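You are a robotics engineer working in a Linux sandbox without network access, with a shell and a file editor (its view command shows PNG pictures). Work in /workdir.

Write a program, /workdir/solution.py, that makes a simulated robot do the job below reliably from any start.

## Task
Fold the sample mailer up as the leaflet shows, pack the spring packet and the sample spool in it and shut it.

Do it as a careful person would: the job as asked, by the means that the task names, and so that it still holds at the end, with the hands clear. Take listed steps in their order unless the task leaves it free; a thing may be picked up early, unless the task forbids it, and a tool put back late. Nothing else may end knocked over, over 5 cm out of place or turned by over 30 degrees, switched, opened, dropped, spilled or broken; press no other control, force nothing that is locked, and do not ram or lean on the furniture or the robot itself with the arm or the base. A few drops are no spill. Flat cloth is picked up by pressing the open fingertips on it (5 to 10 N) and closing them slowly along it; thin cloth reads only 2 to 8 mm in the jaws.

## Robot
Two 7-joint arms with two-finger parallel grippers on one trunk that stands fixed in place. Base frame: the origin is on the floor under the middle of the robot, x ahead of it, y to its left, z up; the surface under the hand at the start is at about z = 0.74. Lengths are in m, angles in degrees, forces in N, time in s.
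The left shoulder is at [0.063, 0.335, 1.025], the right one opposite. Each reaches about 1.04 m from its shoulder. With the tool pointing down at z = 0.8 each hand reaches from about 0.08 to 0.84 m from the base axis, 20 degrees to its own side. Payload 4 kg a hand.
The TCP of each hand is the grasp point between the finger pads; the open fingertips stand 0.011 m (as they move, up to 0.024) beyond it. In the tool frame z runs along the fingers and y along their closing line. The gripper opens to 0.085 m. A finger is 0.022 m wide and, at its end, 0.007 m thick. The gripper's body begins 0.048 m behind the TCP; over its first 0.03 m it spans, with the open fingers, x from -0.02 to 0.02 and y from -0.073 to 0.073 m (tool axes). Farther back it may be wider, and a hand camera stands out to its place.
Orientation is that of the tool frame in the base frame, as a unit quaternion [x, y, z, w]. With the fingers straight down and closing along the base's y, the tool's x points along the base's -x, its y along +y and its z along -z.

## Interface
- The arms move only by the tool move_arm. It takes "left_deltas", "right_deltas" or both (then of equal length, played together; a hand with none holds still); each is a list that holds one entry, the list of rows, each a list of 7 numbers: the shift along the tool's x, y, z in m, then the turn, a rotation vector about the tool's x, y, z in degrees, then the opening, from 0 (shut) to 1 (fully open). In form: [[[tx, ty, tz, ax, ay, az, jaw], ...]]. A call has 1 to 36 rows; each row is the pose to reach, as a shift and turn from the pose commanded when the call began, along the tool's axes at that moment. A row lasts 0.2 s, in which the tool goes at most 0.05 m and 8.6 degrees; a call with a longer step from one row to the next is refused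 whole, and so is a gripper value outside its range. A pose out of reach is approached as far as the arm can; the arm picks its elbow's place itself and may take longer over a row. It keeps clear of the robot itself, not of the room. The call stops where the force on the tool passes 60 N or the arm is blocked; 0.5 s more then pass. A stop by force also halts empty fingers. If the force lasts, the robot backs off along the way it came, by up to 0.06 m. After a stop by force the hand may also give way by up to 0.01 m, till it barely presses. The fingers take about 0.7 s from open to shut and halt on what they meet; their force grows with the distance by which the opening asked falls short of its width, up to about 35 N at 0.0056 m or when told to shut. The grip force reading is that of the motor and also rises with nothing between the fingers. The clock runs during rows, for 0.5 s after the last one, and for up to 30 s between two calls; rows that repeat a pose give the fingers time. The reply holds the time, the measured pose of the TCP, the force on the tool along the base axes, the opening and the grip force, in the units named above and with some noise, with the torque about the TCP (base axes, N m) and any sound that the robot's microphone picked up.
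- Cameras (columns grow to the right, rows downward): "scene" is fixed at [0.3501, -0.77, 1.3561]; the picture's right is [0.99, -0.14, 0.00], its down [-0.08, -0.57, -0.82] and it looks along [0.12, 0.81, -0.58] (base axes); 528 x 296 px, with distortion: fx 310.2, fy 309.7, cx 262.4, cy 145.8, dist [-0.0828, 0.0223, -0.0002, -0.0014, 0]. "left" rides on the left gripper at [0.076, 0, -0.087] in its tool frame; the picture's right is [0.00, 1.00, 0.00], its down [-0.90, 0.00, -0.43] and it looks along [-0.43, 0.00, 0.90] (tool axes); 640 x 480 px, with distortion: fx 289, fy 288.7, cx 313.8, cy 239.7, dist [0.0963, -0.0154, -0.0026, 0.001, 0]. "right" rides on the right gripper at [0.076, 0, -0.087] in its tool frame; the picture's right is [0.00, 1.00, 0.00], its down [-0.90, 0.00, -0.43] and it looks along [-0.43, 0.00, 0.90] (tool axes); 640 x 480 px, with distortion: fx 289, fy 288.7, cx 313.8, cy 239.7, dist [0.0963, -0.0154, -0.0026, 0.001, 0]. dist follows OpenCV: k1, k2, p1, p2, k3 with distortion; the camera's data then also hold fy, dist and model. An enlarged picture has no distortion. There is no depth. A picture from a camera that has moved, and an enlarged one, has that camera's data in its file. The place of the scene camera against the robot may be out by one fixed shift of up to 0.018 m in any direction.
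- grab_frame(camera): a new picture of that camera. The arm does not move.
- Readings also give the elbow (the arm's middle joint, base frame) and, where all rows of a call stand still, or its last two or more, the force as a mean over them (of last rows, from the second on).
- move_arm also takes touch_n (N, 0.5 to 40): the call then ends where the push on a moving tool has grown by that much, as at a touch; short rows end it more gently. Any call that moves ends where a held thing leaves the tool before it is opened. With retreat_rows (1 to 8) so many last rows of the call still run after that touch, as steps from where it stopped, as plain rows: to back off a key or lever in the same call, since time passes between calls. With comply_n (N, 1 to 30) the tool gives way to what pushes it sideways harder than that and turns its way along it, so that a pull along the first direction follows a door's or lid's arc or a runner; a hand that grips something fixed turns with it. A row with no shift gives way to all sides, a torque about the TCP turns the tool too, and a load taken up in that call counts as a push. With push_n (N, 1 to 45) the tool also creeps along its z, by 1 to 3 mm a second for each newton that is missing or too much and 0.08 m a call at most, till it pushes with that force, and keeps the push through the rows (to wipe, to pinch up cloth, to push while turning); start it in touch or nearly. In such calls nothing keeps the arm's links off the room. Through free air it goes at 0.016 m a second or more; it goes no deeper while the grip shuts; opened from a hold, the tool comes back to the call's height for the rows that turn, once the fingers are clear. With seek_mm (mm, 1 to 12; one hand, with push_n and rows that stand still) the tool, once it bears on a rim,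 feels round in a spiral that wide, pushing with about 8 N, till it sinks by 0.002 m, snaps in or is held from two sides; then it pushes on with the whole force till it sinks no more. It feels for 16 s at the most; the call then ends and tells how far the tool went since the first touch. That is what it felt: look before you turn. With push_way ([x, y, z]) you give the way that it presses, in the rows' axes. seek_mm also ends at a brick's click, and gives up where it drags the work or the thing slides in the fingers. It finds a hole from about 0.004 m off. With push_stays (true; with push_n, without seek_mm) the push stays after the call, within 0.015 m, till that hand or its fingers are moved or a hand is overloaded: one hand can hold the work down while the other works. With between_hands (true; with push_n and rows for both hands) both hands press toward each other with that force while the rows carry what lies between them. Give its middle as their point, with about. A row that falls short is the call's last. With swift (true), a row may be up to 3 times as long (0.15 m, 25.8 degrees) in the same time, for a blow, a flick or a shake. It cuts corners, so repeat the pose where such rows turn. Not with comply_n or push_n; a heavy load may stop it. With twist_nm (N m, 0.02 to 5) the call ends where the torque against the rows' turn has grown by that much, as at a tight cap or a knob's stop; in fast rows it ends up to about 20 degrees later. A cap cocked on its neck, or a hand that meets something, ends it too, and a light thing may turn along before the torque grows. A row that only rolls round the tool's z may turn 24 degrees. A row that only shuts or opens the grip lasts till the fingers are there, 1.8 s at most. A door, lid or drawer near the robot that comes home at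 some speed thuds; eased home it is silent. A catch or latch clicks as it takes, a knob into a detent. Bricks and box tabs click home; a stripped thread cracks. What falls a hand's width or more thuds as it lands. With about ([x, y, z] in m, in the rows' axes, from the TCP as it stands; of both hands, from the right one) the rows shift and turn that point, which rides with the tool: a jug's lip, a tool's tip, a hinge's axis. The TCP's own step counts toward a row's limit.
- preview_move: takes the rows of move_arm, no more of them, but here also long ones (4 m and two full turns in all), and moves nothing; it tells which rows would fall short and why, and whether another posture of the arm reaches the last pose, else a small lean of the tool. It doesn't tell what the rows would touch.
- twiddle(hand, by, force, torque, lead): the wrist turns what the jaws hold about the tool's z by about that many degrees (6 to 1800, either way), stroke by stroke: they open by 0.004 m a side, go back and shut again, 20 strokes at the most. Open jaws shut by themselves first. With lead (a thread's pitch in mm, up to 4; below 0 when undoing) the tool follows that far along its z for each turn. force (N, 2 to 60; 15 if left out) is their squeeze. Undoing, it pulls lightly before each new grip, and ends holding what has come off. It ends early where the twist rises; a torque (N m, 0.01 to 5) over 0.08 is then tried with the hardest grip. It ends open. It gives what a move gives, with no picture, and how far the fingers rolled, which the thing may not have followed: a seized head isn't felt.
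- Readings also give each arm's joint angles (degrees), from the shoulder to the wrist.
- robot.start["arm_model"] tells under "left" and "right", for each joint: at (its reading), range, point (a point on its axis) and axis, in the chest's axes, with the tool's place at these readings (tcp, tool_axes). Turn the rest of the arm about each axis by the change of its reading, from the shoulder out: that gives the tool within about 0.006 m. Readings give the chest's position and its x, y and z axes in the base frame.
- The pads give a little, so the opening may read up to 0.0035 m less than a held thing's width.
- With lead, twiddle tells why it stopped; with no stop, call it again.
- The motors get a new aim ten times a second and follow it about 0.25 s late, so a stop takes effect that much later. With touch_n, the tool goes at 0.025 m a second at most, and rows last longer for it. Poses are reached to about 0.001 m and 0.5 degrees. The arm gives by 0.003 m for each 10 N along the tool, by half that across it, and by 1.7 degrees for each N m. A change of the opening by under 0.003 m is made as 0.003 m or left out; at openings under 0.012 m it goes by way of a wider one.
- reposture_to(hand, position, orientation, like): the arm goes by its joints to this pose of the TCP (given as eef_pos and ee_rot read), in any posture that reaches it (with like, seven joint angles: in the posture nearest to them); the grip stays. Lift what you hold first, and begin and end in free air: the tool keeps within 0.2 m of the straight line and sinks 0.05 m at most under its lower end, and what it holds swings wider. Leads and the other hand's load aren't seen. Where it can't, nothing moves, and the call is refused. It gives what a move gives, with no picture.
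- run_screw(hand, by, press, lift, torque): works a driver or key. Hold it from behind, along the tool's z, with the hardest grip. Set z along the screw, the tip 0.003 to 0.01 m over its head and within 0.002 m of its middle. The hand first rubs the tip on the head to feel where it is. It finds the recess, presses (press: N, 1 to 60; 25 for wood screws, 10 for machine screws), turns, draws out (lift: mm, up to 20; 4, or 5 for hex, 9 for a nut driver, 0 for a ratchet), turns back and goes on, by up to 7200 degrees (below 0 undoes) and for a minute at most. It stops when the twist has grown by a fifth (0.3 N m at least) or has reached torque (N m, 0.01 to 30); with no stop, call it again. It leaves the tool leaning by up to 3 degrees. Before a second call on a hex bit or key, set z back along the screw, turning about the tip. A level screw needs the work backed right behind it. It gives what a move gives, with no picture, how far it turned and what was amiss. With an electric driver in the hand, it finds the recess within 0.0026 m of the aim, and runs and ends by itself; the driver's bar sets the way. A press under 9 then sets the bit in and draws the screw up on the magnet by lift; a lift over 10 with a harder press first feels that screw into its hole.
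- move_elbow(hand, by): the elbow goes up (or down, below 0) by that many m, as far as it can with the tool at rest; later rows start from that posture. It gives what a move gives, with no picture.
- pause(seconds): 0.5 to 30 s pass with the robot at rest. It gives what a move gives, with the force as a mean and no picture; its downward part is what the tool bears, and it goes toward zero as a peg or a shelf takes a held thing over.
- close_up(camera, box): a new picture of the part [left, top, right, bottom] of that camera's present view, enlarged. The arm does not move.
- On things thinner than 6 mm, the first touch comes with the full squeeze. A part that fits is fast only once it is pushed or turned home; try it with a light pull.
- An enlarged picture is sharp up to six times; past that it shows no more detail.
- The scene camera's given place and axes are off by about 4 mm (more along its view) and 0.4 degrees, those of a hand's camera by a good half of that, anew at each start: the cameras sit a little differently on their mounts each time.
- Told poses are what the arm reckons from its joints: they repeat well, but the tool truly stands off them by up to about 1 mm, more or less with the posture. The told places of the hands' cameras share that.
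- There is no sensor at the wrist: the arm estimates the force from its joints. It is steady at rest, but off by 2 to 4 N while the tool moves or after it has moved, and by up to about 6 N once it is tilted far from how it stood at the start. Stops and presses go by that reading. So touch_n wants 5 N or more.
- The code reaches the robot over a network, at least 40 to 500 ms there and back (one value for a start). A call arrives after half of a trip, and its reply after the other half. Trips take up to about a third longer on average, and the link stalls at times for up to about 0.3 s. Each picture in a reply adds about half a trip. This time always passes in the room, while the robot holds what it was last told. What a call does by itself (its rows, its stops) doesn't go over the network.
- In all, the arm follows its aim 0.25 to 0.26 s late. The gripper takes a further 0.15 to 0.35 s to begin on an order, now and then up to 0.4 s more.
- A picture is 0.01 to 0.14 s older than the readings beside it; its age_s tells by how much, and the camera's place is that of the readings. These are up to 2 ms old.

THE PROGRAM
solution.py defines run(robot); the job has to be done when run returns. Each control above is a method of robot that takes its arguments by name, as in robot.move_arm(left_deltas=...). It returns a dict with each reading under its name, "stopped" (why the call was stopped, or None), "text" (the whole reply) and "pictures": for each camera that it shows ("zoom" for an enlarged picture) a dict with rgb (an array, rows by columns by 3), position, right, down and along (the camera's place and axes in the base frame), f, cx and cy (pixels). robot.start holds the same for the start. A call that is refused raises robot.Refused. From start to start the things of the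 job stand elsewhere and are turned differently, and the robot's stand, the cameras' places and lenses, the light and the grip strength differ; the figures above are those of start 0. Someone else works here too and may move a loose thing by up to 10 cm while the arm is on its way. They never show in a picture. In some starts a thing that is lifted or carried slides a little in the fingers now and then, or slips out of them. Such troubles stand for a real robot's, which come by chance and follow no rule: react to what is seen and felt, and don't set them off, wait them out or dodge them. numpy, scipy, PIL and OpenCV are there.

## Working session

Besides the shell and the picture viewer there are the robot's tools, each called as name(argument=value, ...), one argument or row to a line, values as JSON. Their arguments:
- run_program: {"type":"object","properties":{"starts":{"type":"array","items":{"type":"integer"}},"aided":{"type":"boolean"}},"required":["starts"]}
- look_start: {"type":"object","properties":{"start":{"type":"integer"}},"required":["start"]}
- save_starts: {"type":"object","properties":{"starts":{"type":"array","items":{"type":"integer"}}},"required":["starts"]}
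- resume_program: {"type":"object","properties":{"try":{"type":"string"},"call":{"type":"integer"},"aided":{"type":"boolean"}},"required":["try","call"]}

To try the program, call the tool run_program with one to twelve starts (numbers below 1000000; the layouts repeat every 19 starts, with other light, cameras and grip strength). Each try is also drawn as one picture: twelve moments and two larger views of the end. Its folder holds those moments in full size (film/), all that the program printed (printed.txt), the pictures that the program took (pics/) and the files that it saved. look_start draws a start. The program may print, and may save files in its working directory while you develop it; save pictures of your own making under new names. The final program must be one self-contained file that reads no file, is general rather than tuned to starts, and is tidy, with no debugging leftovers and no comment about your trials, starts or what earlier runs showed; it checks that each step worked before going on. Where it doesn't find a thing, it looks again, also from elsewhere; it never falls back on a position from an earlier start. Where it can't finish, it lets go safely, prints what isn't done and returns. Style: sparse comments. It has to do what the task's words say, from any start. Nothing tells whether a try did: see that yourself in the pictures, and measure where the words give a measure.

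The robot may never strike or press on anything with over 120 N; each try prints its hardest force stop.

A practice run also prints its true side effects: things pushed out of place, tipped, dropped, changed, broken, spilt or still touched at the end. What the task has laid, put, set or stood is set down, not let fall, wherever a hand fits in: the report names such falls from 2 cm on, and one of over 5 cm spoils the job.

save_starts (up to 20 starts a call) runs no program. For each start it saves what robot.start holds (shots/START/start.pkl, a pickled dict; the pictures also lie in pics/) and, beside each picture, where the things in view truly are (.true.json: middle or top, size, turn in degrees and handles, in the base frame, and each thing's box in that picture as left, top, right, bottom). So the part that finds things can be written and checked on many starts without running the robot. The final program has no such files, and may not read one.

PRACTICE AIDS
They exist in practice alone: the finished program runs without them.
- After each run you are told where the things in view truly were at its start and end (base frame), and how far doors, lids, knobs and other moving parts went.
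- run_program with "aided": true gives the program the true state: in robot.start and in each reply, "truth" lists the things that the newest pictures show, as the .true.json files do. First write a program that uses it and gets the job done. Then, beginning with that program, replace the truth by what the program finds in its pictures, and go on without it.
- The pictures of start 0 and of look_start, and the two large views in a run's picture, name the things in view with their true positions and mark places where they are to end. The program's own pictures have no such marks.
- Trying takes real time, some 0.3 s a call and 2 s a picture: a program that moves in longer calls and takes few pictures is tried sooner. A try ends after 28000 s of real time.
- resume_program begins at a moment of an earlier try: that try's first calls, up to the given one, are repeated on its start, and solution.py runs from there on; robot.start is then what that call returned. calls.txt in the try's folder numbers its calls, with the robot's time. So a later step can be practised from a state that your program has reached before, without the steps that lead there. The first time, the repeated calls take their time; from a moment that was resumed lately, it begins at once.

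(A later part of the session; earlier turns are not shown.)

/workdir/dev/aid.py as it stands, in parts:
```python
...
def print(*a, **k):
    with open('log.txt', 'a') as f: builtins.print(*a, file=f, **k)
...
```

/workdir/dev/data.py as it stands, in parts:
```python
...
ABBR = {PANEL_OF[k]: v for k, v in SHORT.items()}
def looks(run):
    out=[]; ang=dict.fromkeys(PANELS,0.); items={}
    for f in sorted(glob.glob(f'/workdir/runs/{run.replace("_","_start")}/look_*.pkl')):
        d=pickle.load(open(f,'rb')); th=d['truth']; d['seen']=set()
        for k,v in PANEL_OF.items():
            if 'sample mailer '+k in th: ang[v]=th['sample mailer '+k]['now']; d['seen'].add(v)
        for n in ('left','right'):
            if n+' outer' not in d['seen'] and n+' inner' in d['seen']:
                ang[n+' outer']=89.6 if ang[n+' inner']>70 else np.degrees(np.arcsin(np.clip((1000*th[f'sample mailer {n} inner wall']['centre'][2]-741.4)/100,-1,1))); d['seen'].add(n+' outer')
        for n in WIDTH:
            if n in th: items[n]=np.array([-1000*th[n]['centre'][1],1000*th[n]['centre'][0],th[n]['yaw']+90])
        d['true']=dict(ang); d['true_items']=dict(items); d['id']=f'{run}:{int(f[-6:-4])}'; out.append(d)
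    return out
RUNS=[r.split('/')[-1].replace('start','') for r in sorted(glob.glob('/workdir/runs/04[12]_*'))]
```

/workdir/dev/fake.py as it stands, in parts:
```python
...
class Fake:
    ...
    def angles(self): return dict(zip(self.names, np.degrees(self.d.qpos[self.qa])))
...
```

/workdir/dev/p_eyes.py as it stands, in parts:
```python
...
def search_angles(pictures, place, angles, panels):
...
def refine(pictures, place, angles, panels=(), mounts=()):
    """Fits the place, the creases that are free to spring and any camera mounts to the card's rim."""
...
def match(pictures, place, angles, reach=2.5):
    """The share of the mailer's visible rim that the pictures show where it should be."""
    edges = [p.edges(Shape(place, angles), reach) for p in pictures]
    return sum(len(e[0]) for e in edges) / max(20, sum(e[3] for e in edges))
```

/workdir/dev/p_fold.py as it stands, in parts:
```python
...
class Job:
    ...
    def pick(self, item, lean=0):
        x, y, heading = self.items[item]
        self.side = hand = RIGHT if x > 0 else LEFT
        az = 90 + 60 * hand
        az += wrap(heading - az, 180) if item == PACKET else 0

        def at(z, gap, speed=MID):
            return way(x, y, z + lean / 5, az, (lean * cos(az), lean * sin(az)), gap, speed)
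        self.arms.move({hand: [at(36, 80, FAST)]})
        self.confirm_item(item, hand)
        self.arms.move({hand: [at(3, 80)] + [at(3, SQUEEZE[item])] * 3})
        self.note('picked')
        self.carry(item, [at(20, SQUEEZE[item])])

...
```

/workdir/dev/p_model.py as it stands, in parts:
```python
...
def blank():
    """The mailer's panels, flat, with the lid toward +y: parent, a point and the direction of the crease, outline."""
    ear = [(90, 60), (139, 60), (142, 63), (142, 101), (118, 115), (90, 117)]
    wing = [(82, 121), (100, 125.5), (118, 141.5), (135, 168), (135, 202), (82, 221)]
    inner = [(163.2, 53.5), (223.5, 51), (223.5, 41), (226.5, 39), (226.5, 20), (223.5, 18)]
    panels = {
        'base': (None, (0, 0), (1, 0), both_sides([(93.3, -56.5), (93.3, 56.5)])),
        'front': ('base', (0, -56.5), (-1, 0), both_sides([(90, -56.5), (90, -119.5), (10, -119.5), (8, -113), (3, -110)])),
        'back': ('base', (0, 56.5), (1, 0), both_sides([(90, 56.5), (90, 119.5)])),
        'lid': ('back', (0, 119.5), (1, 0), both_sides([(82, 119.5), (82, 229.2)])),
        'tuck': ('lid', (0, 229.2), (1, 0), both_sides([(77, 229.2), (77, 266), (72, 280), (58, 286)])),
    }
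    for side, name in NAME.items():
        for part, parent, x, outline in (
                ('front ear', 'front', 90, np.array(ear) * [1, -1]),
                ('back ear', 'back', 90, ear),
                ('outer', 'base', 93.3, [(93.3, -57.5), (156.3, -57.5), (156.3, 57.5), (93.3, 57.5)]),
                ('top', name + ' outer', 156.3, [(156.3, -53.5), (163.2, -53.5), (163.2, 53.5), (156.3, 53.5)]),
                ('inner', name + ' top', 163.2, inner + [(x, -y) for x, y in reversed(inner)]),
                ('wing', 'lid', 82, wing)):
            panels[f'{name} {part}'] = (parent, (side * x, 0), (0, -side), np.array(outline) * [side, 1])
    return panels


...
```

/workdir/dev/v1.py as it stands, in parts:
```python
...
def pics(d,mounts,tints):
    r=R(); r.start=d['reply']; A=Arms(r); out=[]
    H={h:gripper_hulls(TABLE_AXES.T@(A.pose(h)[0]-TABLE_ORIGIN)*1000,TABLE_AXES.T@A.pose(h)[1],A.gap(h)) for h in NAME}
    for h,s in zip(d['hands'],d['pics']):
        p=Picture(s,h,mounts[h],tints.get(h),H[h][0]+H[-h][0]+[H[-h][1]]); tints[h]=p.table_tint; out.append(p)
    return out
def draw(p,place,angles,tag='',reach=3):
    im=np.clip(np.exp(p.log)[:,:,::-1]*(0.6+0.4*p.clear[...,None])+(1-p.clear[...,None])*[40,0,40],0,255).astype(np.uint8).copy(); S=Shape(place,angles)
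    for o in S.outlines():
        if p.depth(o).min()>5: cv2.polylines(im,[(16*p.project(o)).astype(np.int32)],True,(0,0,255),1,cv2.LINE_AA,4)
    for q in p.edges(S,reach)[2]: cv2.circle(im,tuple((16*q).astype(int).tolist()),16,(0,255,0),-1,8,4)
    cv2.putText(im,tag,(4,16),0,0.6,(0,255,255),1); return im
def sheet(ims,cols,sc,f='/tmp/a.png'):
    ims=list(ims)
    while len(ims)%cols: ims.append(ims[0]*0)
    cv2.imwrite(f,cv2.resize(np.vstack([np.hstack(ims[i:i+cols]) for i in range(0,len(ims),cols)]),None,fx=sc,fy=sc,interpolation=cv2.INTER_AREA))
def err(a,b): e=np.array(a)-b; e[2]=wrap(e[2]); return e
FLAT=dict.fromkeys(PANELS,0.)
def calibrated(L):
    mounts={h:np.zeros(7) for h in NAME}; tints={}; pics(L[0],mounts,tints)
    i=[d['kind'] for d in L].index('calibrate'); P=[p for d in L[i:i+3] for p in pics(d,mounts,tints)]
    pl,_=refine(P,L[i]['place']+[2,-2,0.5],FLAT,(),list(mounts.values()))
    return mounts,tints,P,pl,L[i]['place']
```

View /tmp/a.png

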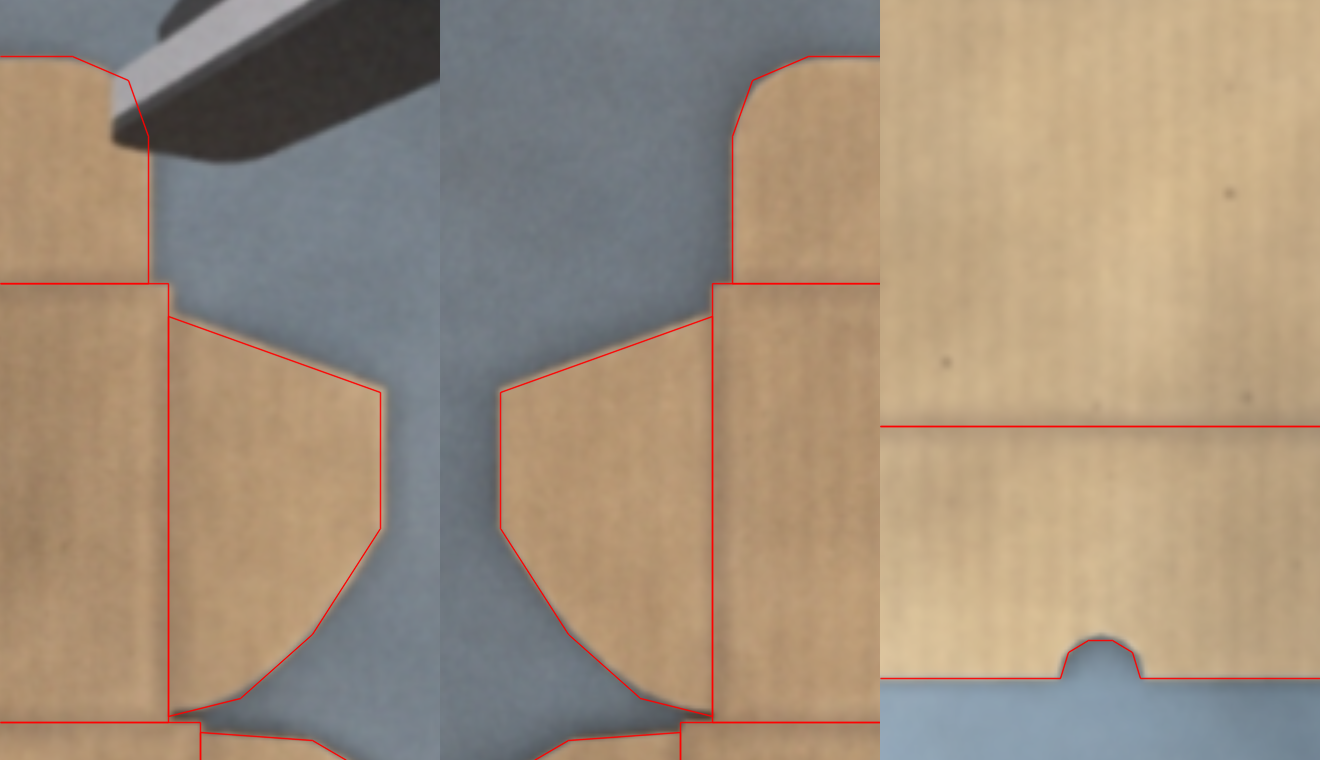

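```bash
cd /workdir/dev; python3 - <<'E'
s=open('p_model.py').read()
s=s.replace("[(82, 121), (100, 125.5), (118, 141.5), (135, 168), (135, 202), (82, 221)]","[(82, 122), (100, 126.5), (118, 142.5), (136, 168.5), (136, 203), (82, 222.5)]")
s=s.replace("(72, 280), (58, 286)","(72, 279.5), (58, 285.5)").replace("(10, -119.5), (8, -113), (3, -110)","(11, -119.5), (9, -113), (3, -109)").replace("223.5","224")
open('p_model.py','w').write(s)
E
cat > v5.py <<'E'
exec(open('v1.py').read())
runs=sys.argv[1].split(',') if len(sys.argv)>1 and sys.argv[1]!='all' else RUNS; lim=float(sys.argv[2]) if len(sys.argv)>2 else 0; ims=[]; allE={}
for run in runs:
    L=looks(run); mounts,tints,*_=calibrated(L); angles=dict(FLAT); i0=[d['kind'] for d in L].index('calibrate')+3
    for d in L[i0:]:
        if d['kind'] in('seek','confirm_item'): continue
        P=pics(d,mounts,tints); t=time.time()
        if d['kind']=='confirm': print(d['id'],'confirm',[round(match(P,d['place']+e,angles,14),2) for e in ([0,0,0],[3,3,0],[30,0,0],[0,30,0],[-30,0,0])]) if not lim else 0; continue
        angles.update({k:90. for k,v in d['angles'].items() if v==90.0 and k.split()[-1] in('outer','top','inner','ear')})
        panels=[p for p in d['panels'] if angles[p]!=90]
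        a=search_angles(P,d['guess'],angles,panels); pl,angles=refine(P,d['guess'],a,panels); m=match(P,pl,angles); e=err(pl,d['place'])
        allE.setdefault(d['kind'],[]).append([*e,m])
        bad=max([abs(angles[k]-d['true'][k])/(4 if 'ear' in k or 'wing' in k else 1) for k in d['seen'] if angles[k]!=90]+[0])
        if max(abs(e[:2]).max(),abs(e[2])*2,bad/2,(m<0.7)*99)>lim:
            print(d['id'],d['kind'][:12],e,'m %.2f'%m,' '.join(f"{ABBR[k]}={angles[k]:.0f}/{d['true'][k]:.0f}"+'?'*(k not in d['seen']) for k in ABBR if angles[k] not in(0,90) and (k in panels or abs(angles[k]-d['true'][k])>3)),'tilt',d['truth'].get('sample mailer',{}).get('tilt'),'%.1fs'%(time.time()-t))
            ims.append(draw(P[0],pl,angles,d['id']))
for k,v in allE.items(): v=np.array(v); print(k,len(v),'mean',v.mean(0).round(2).tolist(),'std',v.std(0).round(2).tolist(),'min m %.2f'%v[:,3].min())
if ims: sheet(ims[:16],4,0.58)
E
python3 v5.py 042_22
```

```text
042_22:12 confirm [0.99, 0.97, 0.04, 0.52, 0.04]
042_22:13 survey_acros [-0.1 -0.2 -0.1] m 0.93 F=91/88 B=-0/-0 lfe=-21/-17 rfe=-18/-17 lbe=2/0 rbe=1/0 K=-0/0 tilt 0 0.9s
042_22:14 confirm [0.71, 0.69, 0.1, 0.32, 0.13]
042_22:15 survey_acros [ 0.4 -0.1 -0.3] m 0.88 F=91/88 B=29/29 lfe=-21/-17 rfe=-18/-17 lbe=1/0 rbe=-0/0 K=41/39 tilt 0 1.0s
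042_22:16 confirm [0.71, 0.73, 0.2, 0.32, 0.2]
042_22:17 survey_acros [ 0.5 -0.2 -0.2] m 0.89 F=88/88 B=89/88 lfe=-22/-17 rfe=-16/-17 lbe=-11/-13 rbe=-12/-13 K=41/38 tilt 0 1.0s
042_22:18 view [0.2 0.2 0.3] m 0.82 B=84/84 lfe=-16/-17 lbe=-15/-13? tilt 0 0.3s
042_22:19 view [ 0.6 -0.4  0.2] m 0.84 B=81/81 lfe=87/89 lbe=87/86 tilt 0 0.3s
042_22:20 view [1.4 0.1 0.2] m 0.85 B=81/81 lO=29/30 tilt 0 0.2s
042_22:21 view [1.6 0.1 0.7] m 0.82 B=89/88 tilt 1 0.1s
042_22:22 view [ 0.7  0.9 -0.1] m 0.75 B=89/88 rfe=-17/-17 rbe=-14/-13? tilt 1 0.3s
042_22:23 view [ 0.8  0.4 -0.5] m 0.84 B=89/88 rfe=90/90 rbe=93/89 tilt 0 0.3s
042_22:24 view [ 1.  -0.1  0.1] m 0.85 B=89/88 rbe=93/89? rO=30/30 tilt 0 0.2s
042_22:25 view [-0.4  0.3 -0.5] m 0.78 B=90/89 tilt 0 0.1s
042_22:26 survey_sides [0.5 0.2 0.1] m 0.79 B=88/89? L=3/1? K=36/38 tilt 0 0.4s
042_22:29 put_in [0.8 0.7 0.7] m 0.83  tilt 0 0.0s
042_22:30 survey_sides [0.4 0.4 0.1] m 0.79 B=88/89? L=3/1? K=35/38 tilt 0 0.4s
042_22:33 put_in [-0.7 -0.9 -0.2] m 0.77  tilt 0 0.1s
042_22:34 survey_sides [0.3 0.3 0.1] m 0.78 B=88/89? L=4/1? K=35/38? tilt 0 0.4s
042_22:35 view [0.5 0.6 0.6] m 0.83 B=90/89 L=1/1 K=36/38 tilt 0 0.2s
042_22:36 view [0.8 0.8 1. ] m 0.87 B=90/89 lW=98/101 tilt 0 0.2s
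042_22:37 view [ 0.1 -0.  -0.9] m 0.77 B=87/89 L=3/-1 K=35/38 tilt 0 0.2s
042_22:38 view [-0.  -0.2 -0.7] m 0.79 B=87/89 L=3/-1 rW=101/102 tilt 0 0.2s
042_22:39 view [-0.  -1.3 -0.2] m 0.83 B=88/90 L=5/1 K=50/51 tilt 0 0.2s
042_22:40 survey_sides [ 0.3 -1.4  0.2] m 0.92 B=90/90? L=85/91 K=86/51? tilt 0 0.4s
survey_across 3 mean [0.28, -0.18, -0.19, 0.9] std [0.28, 0.03, 0.07, 0.02] min m 0.88
view 13 mean [0.56, 0.11, 0.01, 0.82] std [0.55, 0.56, 0.54, 0.03] min m 0.75
survey_sides 4 mean [0.36, -0.14, 0.1, 0.82] std [0.09, 0.71, 0.04, 0.06] min m 0.78
put_in 2 mean [0.04, -0.08, 0.27, 0.8] std [0.77, 0.79, 0.42, 0.03] min m 0.77
```

View /tmp/a.png

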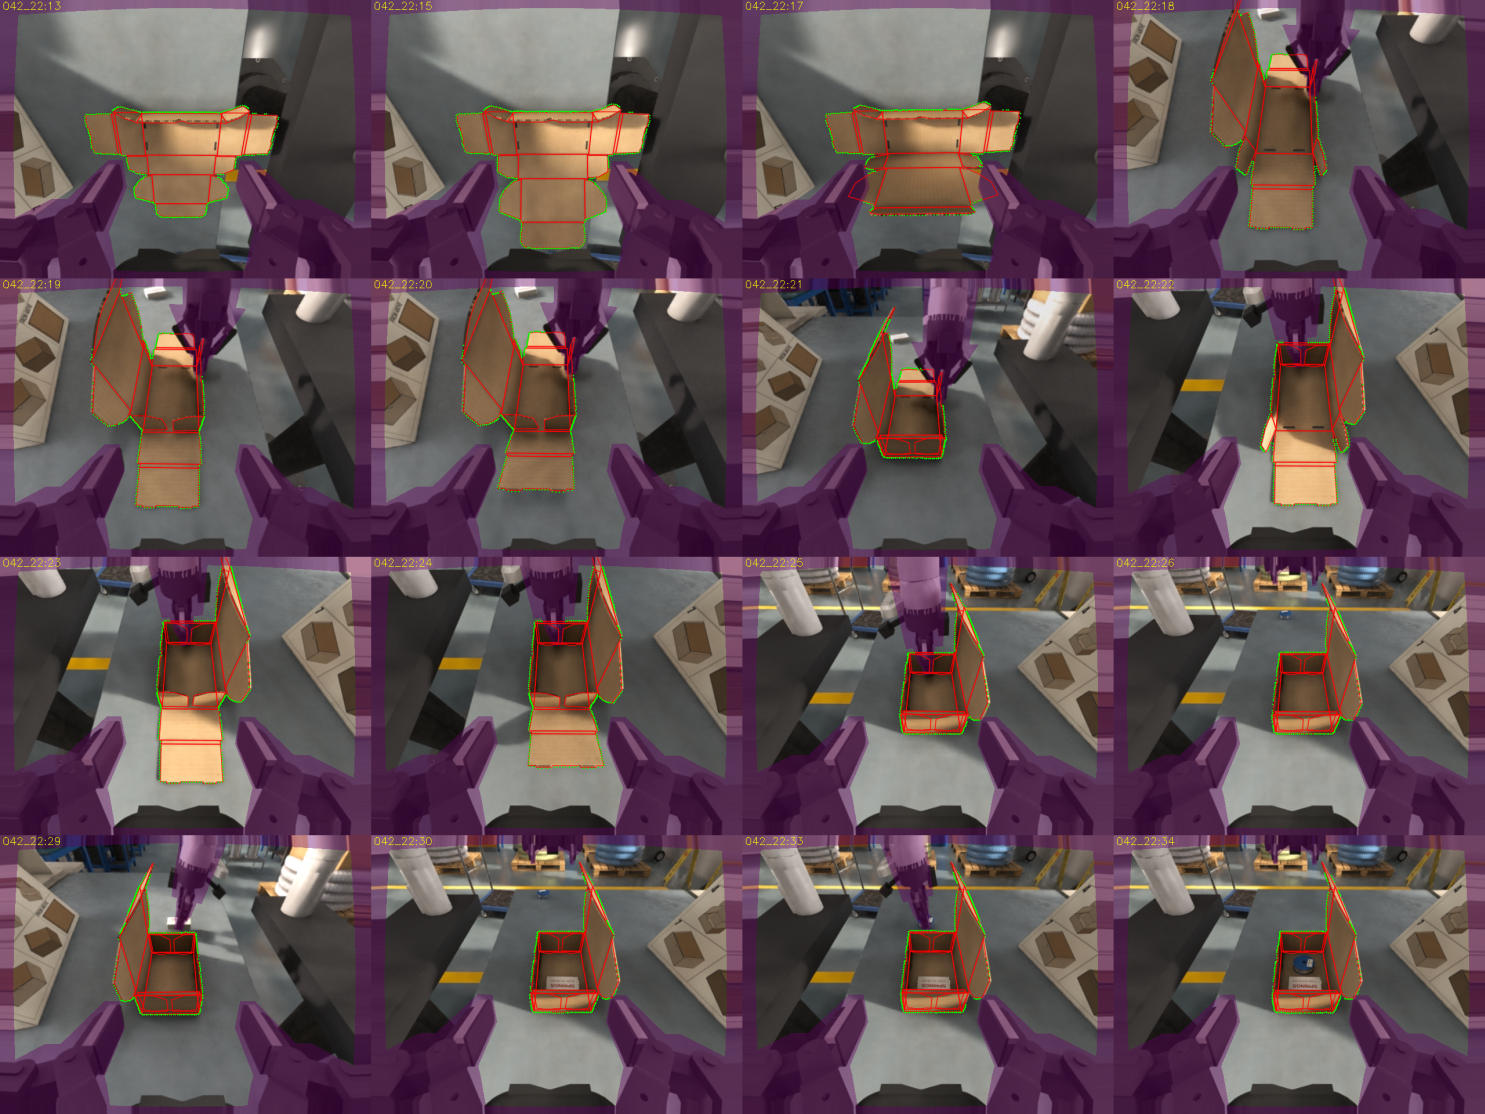

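```bash
cd /workdir/dev; python3 v5.py all 2.6 | cut -c1-150
```

```text
041_17:28 survey_insid [-0.3  0.1 -0. ] m 0.91 B=89/89? L=1/0 K=72/37 tilt 0 0.4s
041_17:30 put_in [ 0.6  0.4 -0.3] m 0.95 K=72/37 tilt 0 0.0s
041_17:31 survey_insid [-0.2 -0.  -0. ] m 0.93 B=89/89? L=1/0 K=72/37 tilt 0 0.4s
041_17:33 put_in [-1.   1.6 -0.4] m 0.95 K=72/37 tilt 0 0.0s
041_17:34 survey_insid [-0.2 -0.  -0. ] m 0.92 B=88/89? L=2/0 K=75/37 tilt 0 0.4s
041_2:20 view [2.7 0.7 0.1] m 0.88 B=80/80 lO=28/29 tilt 0 0.2s
041_2:21 view [2.6 0.6 0. ] m 0.88 B=80/80 lO=29/30 tilt 0 0.2s
041_2:22 view [3.1 0.9 0.1] m 0.83 B=89/88 tilt 1 0.1s
041_2:28 survey_insid [ 0.5  0.9 -0.1] m 0.81 B=88/89? L=3/0 K=69/38 tilt 0 0.4s
041_2:30 put_in [1.8 0.3 0.2] m 0.95 K=69/38 tilt 0 0.0s
041_2:31 survey_insid [ 0.6  1.  -0.1] m 0.80 B=88/89? L=3/0 K=69/38 tilt 0 0.4s
041_2:33 survey_insid [ 0.5  1.  -0. ] m 0.88 F=92/89? B=88/89? L=3/0 K=72/38 tilt 0 0.4s
041_2:35 put_in [-1.   0.2 -0.2] m 0.93 F=92/89 K=72/38 tilt 0 0.0s
041_2:36 survey_insid [ 0.5  0.7 -0.1] m 0.81 F=93/89? B=88/89? L=3/0 K=72/38 tilt 0 0.4s
041_2:38 survey_insid [ 0.6  1.  -0.1] m 0.85 F=94/89? B=88/89? L=3/0 K=72/38 tilt 0 0.4s
041_2:40 put_in [-1.1  0.3 -0.2] m 0.92 F=94/89 K=72/38 tilt 0 0.0s
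041_2:41 survey_insid [ 0.3  1.  -0.1] m 0.82 F=95/89? B=88/89? L=3/0 K=72/38 tilt 0 0.4s
041_2:43 view [2.7 0.6 0.5] m 0.91 B=89/89 lW=101/101 tilt 0 0.2s
041_2:45 view [-1.3  0.6 -0.4] m 0.78 B=89/89 rW=101/101 K=33/38 tilt 0 0.2s
041_5:21 view [2.8 1.8 0.3] m 0.70 B=89/88 rbe=-18/-15 tilt 0 0.1s
041_5:27 survey_insid [-0.   1.3 -0.1] m 0.79 B=87/89? L=4/0? K=72/39 tilt 0 0.4s
041_5:29 put_in [2.2 1.2 0.3] m 0.88 K=72/39 tilt 0 0.0s
041_5:30 survey_insid [-0.   1.5 -0. ] m 0.77 B=87/89? L=4/0? K=72/39 tilt 0 0.4s
041_5:32 put_in [-1.2  0.7 -0.3] m 0.92 K=72/39 tilt 0 0.0s
041_5:33 survey_insid [ 0.3  1.5 -0.1] m 0.79 F=92/89? B=88/89? L=4/0? K=72/39 tilt 0 0.4s
041_5:34 view [2.7 2.  0.4] m 0.58 B=89/89 L=2/0 K=41/39 tilt 0 0.2s
041_5:35 view [2.  1.4 0.7] m 0.68 B=89/89 lW=99/94 tilt 0 0.2s
041_9:22 view [-2.1  0.7  0.1] m 0.65 B=90/88 tilt 2 0.1s
041_9:25 view [ 2.9 -0.7  0.6] m 0.77 B=90/88 lO=29/30 tilt 2 0.2s
041_9:26 view [ 3.4 -0.8  0.7] m 0.77 B=90/88 lO=29/32 tilt 2 0.2s
041_9:28 survey_insid [-0.3  0.4  0.3] m 0.91 B=88/89? L=2/-0? K=81/38 tilt 0 0.4s
041_9:30 put_in [ 0.4 -0.7  0.2] m 0.90 L=3/-0 K=81/38 tilt 0 0.0s
041_9:31 survey_insid [-0.1  0.6  0.3] m 0.90 B=88/89? L=1/-0 K=72/38 tilt 0 0.4s
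041_9:33 put_in [-0.7  0.2  0.1] m 0.90 K=72/38 tilt 0 0.0s
041_9:34 survey_insid [-0.3  0.3  0.3] m 0.92 B=88/89? L=2/-0? K=72/38 tilt 0 0.4s
041_9:36 view [ 1.5 -1.1  1. ] m 0.75 B=90/89 lW=28/101 K=33/38? tilt 0 0.2s
041_9:37 view [-0.6 -0.3  0.1] m 0.73 B=90/89 L=-2/-1 lW=28/101 K=104/38 tilt 0 0.2s
041_9:38 view [-0.4 -0.1  0.6] m 0.78 B=89/89 lW=28/101 rW=104/101 K=103/38 tilt 0 0.2s
041_9:39 view [-0.3  0.2  0.3] m 0.69 B=91/90 L=1/1 lW=25/101 K=48/50 tilt 0 0.2s
041_9:40 look [ 0.3 -0.2  0.4] m 0.95 L=89/1? lW=28/101 K=105/50? tilt 0 0.3s
042_19:42 view [ 2.6 -0.5  0.5] m 0.79 B=89/89 lW=26/101 tilt 0 0.2s
042_19:43 view [ 0.4  2.3 -0.2] m 0.64 B=89/89 L=1/-1 lW=26/101 K=35/38? tilt 0 0.2s
042_19:44 view [ 0.8  2.  -0.1] m 0.73 B=89/89 lW=25/101 rW=92/94 tilt 0 0.2s
042_19:45 view [0.3 1.6 0.2] m 0.87 B=90/90 L=1/1 lW=24/101 K=51/52 tilt 0 0.2s
042_19:46 survey_sides [1.  0.4 0.4] m 0.88 B=91/90? L=85/1? lW=29/101 rW=91/94 K=87/52? tilt 0 0.4s
042_22:40 survey_sides [ 0.3 -1.4  0.2] m 0.92 B=90/90? L=85/91 K=86/51? tilt 0 0.4s
042_23:42 survey_sides [ 1.2 -0.8 -0.4] m 0.88 B=91/90? L=85/92 lW=108/101 K=86/88 tilt 0 0.3s
042_26:22 view [ 2.7 -0.4 -0. ] m 0.87 B=81/81 lbe=90/87? lO=29/30 K=42/39? tilt 0 0.2s
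042_26:23 view [ 3.3 -0.2  0.4] m 0.87 B=89/88 tilt 1 0.1s
042_26:24 view [-0.6  3.4 -0.5] m 0.87 B=90/88 rfe=-16/-16 rbe=-14/-15? tilt 1 0.3s
042_26:25 view [-0.2  3.4 -0.4] m 0.87 B=90/88 rfe=84/86 rbe=90/91 tilt 1 0.3s
042_26:26 view [-0.7  2.9 -0.5] m 0.84 B=90/88 rfe=83/86? rO=29/30 tilt 1 0.2s
042_26:27 view [-0.8  2.8 -0.5] m 0.89 B=90/89 tilt 1 0.1s
042_26:37 view [2.7 0.5 0.2] m 0.88 B=88/89 L=2/-0 K=39/38? tilt 0 0.2s
survey_across 31 mean [0.18, -0.1, -0.03, 0.93] std [0.76, 0.48, 0.18, 0.03] min m 0.87
view 134 mean [0.37, 0.76, -0.03, 0.82] std [1.43, 0.95, 0.45, 0.07] min m 0.58
survey_inside 15 mean [0.13, 0.75, 0.01, 0.85] std [0.33, 0.5, 0.15, 0.06] min m 0.77
put_in 19 mean [0.25, 0.53, -0.06, 0.87] std [1.25, 0.86, 0.4, 0.06] min m 0.77
look 4 mean [0.45, 0.63, 0.13, 0.93] std [1.32, 0.51, 0.32, 0.05] min m 0.85
survey_sides 20 mean [0.71, 0.02, 0.07, 0.82] std [1.14, 0.71, 0.23, 0.06] min m 0.75
```

```bash
cd /workdir; ls dev; wc -l dev/p_*.py
```

```text
aid.py
base.py
data.py
draw.py
e1.py
e10.py
e11.py
e12.py
e13.py
e14.py
e15.py
e2.py
e3.py
e4.py
e5.py
e6.py
e7.py
e8.py
e9.py
ed.py
fake.py
flt.sh
kin.py
last.sh
lay.py
model.py
mont.py
p_arms.py
p_eyes.py
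p_fold.py
p_fold_anchor.py
p_fold_old.py
p_fold_v3.py
p_fold_v4.py
p_model.py
p_noeyes.py
rm.py
show.py
sim.py
t1.py
t2.py
t3.py
t4.py
t5.py
t6.py
t7.py
t8.py
v1.py
v2.py
v3.py
v4.py
v5.py
vis.py
  170 dev/p_arms.py
  183 dev/p_eyes.py
  475 dev/p_fold.py
  269 dev/p_fold_anchor.py
  183 dev/p_fold_old.py
  308 dev/p_fold_v3.py
  456 dev/p_fold_v4.py
   31 dev/p_model.py
    4 dev/p_noeyes.py
 2079 total
```

```bash
cd /workdir/dev; cat p_arms.py p_model.py
```

```text
import re

import cv2
import numpy as np
from scipy.optimize import least_squares
from scipy.spatial.transform import Rotation as Rot

# Table frame: mm, x to the robot's right, y ahead, z up from the table top.
TABLE_AXES = np.array([[0., 1, 0], [-1, 0, 0], [0, 0, 1]])
TABLE_ORIGIN = np.array([0, 0, 0.74])
RIGHT, LEFT = 1, -1
NAME = {RIGHT: 'right', LEFT: 'left'}
HOME_JOINTS = [0, 20, 0, 100, 0, 60, 0]
FAST, MID, SLOW = 40, 14, 5
PACKET, SPOOL = 'spring packet', 'sample spool'
WIDTH = {PACKET: 42, SPOOL: 52}
SQUEEZE = {PACKET: 37, SPOOL: 45}


class Failed(Exception):
    """A step can't be finished."""


class Upset(Failed):
    """A move didn't go as planned; the step may be tried again."""


def turn(vector):
    return Rot.from_rotvec(vector, degrees=True).as_matrix()


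def sin(a):
    return np.sin(np.radians(a))


def cos(a):
    return np.cos(np.radians(a))


def wrap(a, period=360):
    return (a + period / 2) % period - period / 2


def tip_length(gap):
    return np.sqrt(57.5 ** 2 - (gap / 2 - 5.7) ** 2) - 34


def way(x, y, z, az=90, lean=(0, 0), gap=0, speed=FAST):
    """A waypoint: fingertip place, heading of the camera side, lean of the wrist, opening, mm a row."""
    return np.array([x, y, z, az, *lean, gap, speed], float)


def fork(*args, **kwargs):
    """A waypoint that places the tip of the finger on the tool's +y side."""
    w = way(*args, **kwargs)
    w[:3] -= tool_axes(w)[:, 1] * w[6] / 2
    return w


def mirrored(w):
    return w * [-1, 1, 1, -1, -1, 1, 1, 1] + [0, 0, 0, 180, 0, 0, 0, 0]


def jaws(w, gap, speed=None):
    return np.r_[w[:6], gap, speed or w[7]]


def backed(w, distance):
    return np.r_[w[:3] - distance * tool_axes(w)[:, 2], w[3:]]


def dwell(w, rows):
    """Rows of a set length at one pose: rows that stand quite still would wait for the fingers."""
    return [backed(w, 0.3 * (k % 2)) for k in range(rows)]


def tool_axes(w):
    return turn([-w[5], w[4], 0]) @ turn([0, 0, w[3]]) @ np.diag([1., -1, -1])


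def tool_pose(w):
    axes = tool_axes(w)
    return TABLE_ORIGIN + TABLE_AXES @ (w[:3] - axes[:, 2] * tip_length(w[6])) / 1000, TABLE_AXES @ axes


def rows_between(a, b):
    (p, r), (q, s) = tool_pose(a), tool_pose(a + (b - a) / 50)
    length = max(50000 * np.linalg.norm(q - p), np.linalg.norm(b[:3] - a[:3]))
    angle = 50 * np.degrees(Rot.from_matrix(r.T @ s).magnitude())
    n = int(np.ceil(max(1, length / b[7], angle / 7.5, abs(b[6] - a[6]) / 20)))
    return [a + (b - a) * k / n for k in range(1, n + 1)]


class Arms:
    def __init__(self, robot):
        self.robot = robot
        self.reply = robot.start
        self.aim, self.at, self.clicks = {}, {}, 0
        for hand in NAME:
            self.sync(hand, 90, self.gap(hand))

    def pose(self, hand):
        name = NAME[hand]
        return np.array(self.reply[name + '_eef_pos']), Rot.from_quat(self.reply[name + '_ee_rot']).as_matrix()

    def gap(self, hand):
        return float(np.clip(1000 * self.reply[NAME[hand] + '_finger_gap'], 0, 85))

    def force(self, hand):
        return TABLE_AXES.T @ self.reply[NAME[hand] + '_wrist_force']

    def tip(self, hand, gap=None):
        p, axes = self.pose(hand)
        return TABLE_AXES.T @ (1000 * (p - TABLE_ORIGIN) + axes[:, 2] * tip_length(self.gap(hand) if gap is None else gap))

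    def sync(self, hand, az, gap):
        self.aim[hand] = self.pose(hand)
        axes = TABLE_AXES.T @ self.aim[hand][1]
        back = -axes[:, 2]
        flat = np.hypot(*back[:2]) + 1e-9
        lean = back[:2] / flat * np.degrees(np.arctan2(flat, back[2]))
        side = turn([lean[1], -lean[0], 0]) @ axes[:, 0]
        az += wrap(np.degrees(np.arctan2(side[1], side[0])) - az)
        self.at[hand] = way(*self.tip(hand, gap), az, lean, gap)

    def wait(self, seconds):
        self.reply = self.robot.pause(seconds=seconds)

    def delta(self, hand, w):
        (p, r), (q, s) = self.aim[hand], tool_pose(w)
        return [*map(float, r.T @ (q - p)), *map(float, Rot.from_matrix(r.T @ s).as_rotvec(degrees=True)),
                float(np.clip(w[6] / 85, 0, 1))]

    def repose(self, hand, w):
        position, axes = tool_pose(w)
        self.reply = self.robot.reposture_to(hand=NAME[hand], position=position.tolist(),
                                             orientation=Rot.from_matrix(axes).as_quat().tolist(), like=HOME_JOINTS)
        self.sync(hand, w[3], self.at[hand][6])

    def move(self, paths, carrying=False, **options):
        """Plays waypoint lists {hand: [...]} together."""
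        rows = {hand: [r for a, b in zip([self.at[hand]] + path, path) for r in rows_between(a, b)]
                for hand, path in paths.items()}
        while rows:
            count = min(36, max(map(len, rows.values())))
            part = {hand: [r[min(k, len(r) - 1)] for k in range(count)] for hand, r in rows.items()}
            deltas = {NAME[hand] + '_deltas': [[self.delta(hand, w) for w in r]] for hand, r in part.items()}
            self.reply = self.robot.move_arm(**deltas, **options)
            why = self.reply['stopped']
            self.clicks += ' '.join(re.findall('heard:.*', self.reply['text'])).count('click')
            row = re.search(r'row (\d+)', why or '')
            count = int(np.clip(int(row.group(1)), 1, count)) if row else count
            for hand, r in part.items():
                self.at[hand], self.aim[hand] = r[count - 1], tool_pose(r[count - 1])
            rows = {hand: r[count:] for hand, r in rows.items() if r[count:]}
            for hand, w in list(self.at.items()):
                if why or NAME[hand] + ' hand out of reach' in self.reply['text']:
                    self.sync(hand, w[3], w[6])
                    if why or hand in rows:
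                        rows[hand] = rows_between(self.at[hand], np.r_[w[:7], FAST]) + rows.get(hand, [])
            if why and (carrying or 'left the tool' not in why):
                raise Upset(why)

    def unwind(self, hand):
        """An upper arm that has tipped backward or inward leaves too little room for later moves."""
        if self.reply[NAME[hand] + '_joint angles'][1] < 0:
            self.repose(hand, self.at[hand])
        if self.reply[NAME[hand] + '_joint angles'][2] > 40:
            self.reply = self.robot.move_elbow(hand=NAME[hand], by=0.15)
            self.sync(hand, self.at[hand][3], self.at[hand][6])


def both_sides(half):
    return half + [(-x, y) for x, y in reversed(half)]


def blank():
    """The mailer's panels, flat, with the lid toward +y: parent, a point and the direction of the crease, outline."""
    ear = [(90, 60), (139, 60), (142, 63), (142, 101), (118, 115), (90, 117)]
    wing = [(82, 122), (100, 126.5), (118, 142.5), (136, 168.5), (136, 203), (82, 222.5)]
    inner = [(163.2, 53.5), (224, 51), (224, 41), (226.5, 39), (226.5, 20), (224, 18)]
    panels = {
        'base': (None, (0, 0), (1, 0), both_sides([(93.3, -56.5), (93.3, 56.5)])),
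        'front': ('base', (0, -56.5), (-1, 0), both_sides([(90, -56.5), (90, -119.5), (11, -119.5), (9, -113), (3, -109)])),
        'back': ('base', (0, 56.5), (1, 0), both_sides([(90, 56.5), (90, 119.5)])),
        'lid': ('back', (0, 119.5), (1, 0), both_sides([(82, 119.5), (82, 229.2)])),
        'tuck': ('lid', (0, 229.2), (1, 0), both_sides([(77, 229.2), (77, 266), (72, 279.5), (58, 285.5)])),
    }
    for side, name in NAME.items():
        for part, parent, x, outline in (
                ('front ear', 'front', 90, np.array(ear) * [1, -1]),
                ('back ear', 'back', 90, ear),
                ('outer', 'base', 93.3, [(93.3, -57.5), (156.3, -57.5), (156.3, 57.5), (93.3, 57.5)]),
                ('top', name + ' outer', 156.3, [(156.3, -53.5), (163.2, -53.5), (163.2, 53.5), (156.3, 53.5)]),
                ('inner', name + ' top', 163.2, inner + [(x, -y) for x, y in reversed(inner)]),
                ('wing', 'lid', 82, wing)):
            panels[f'{name} {part}'] = (parent, (side * x, 0), (0, -side), np.array(outline) * [side, 1])
    return panels


PANELS = blank()
```

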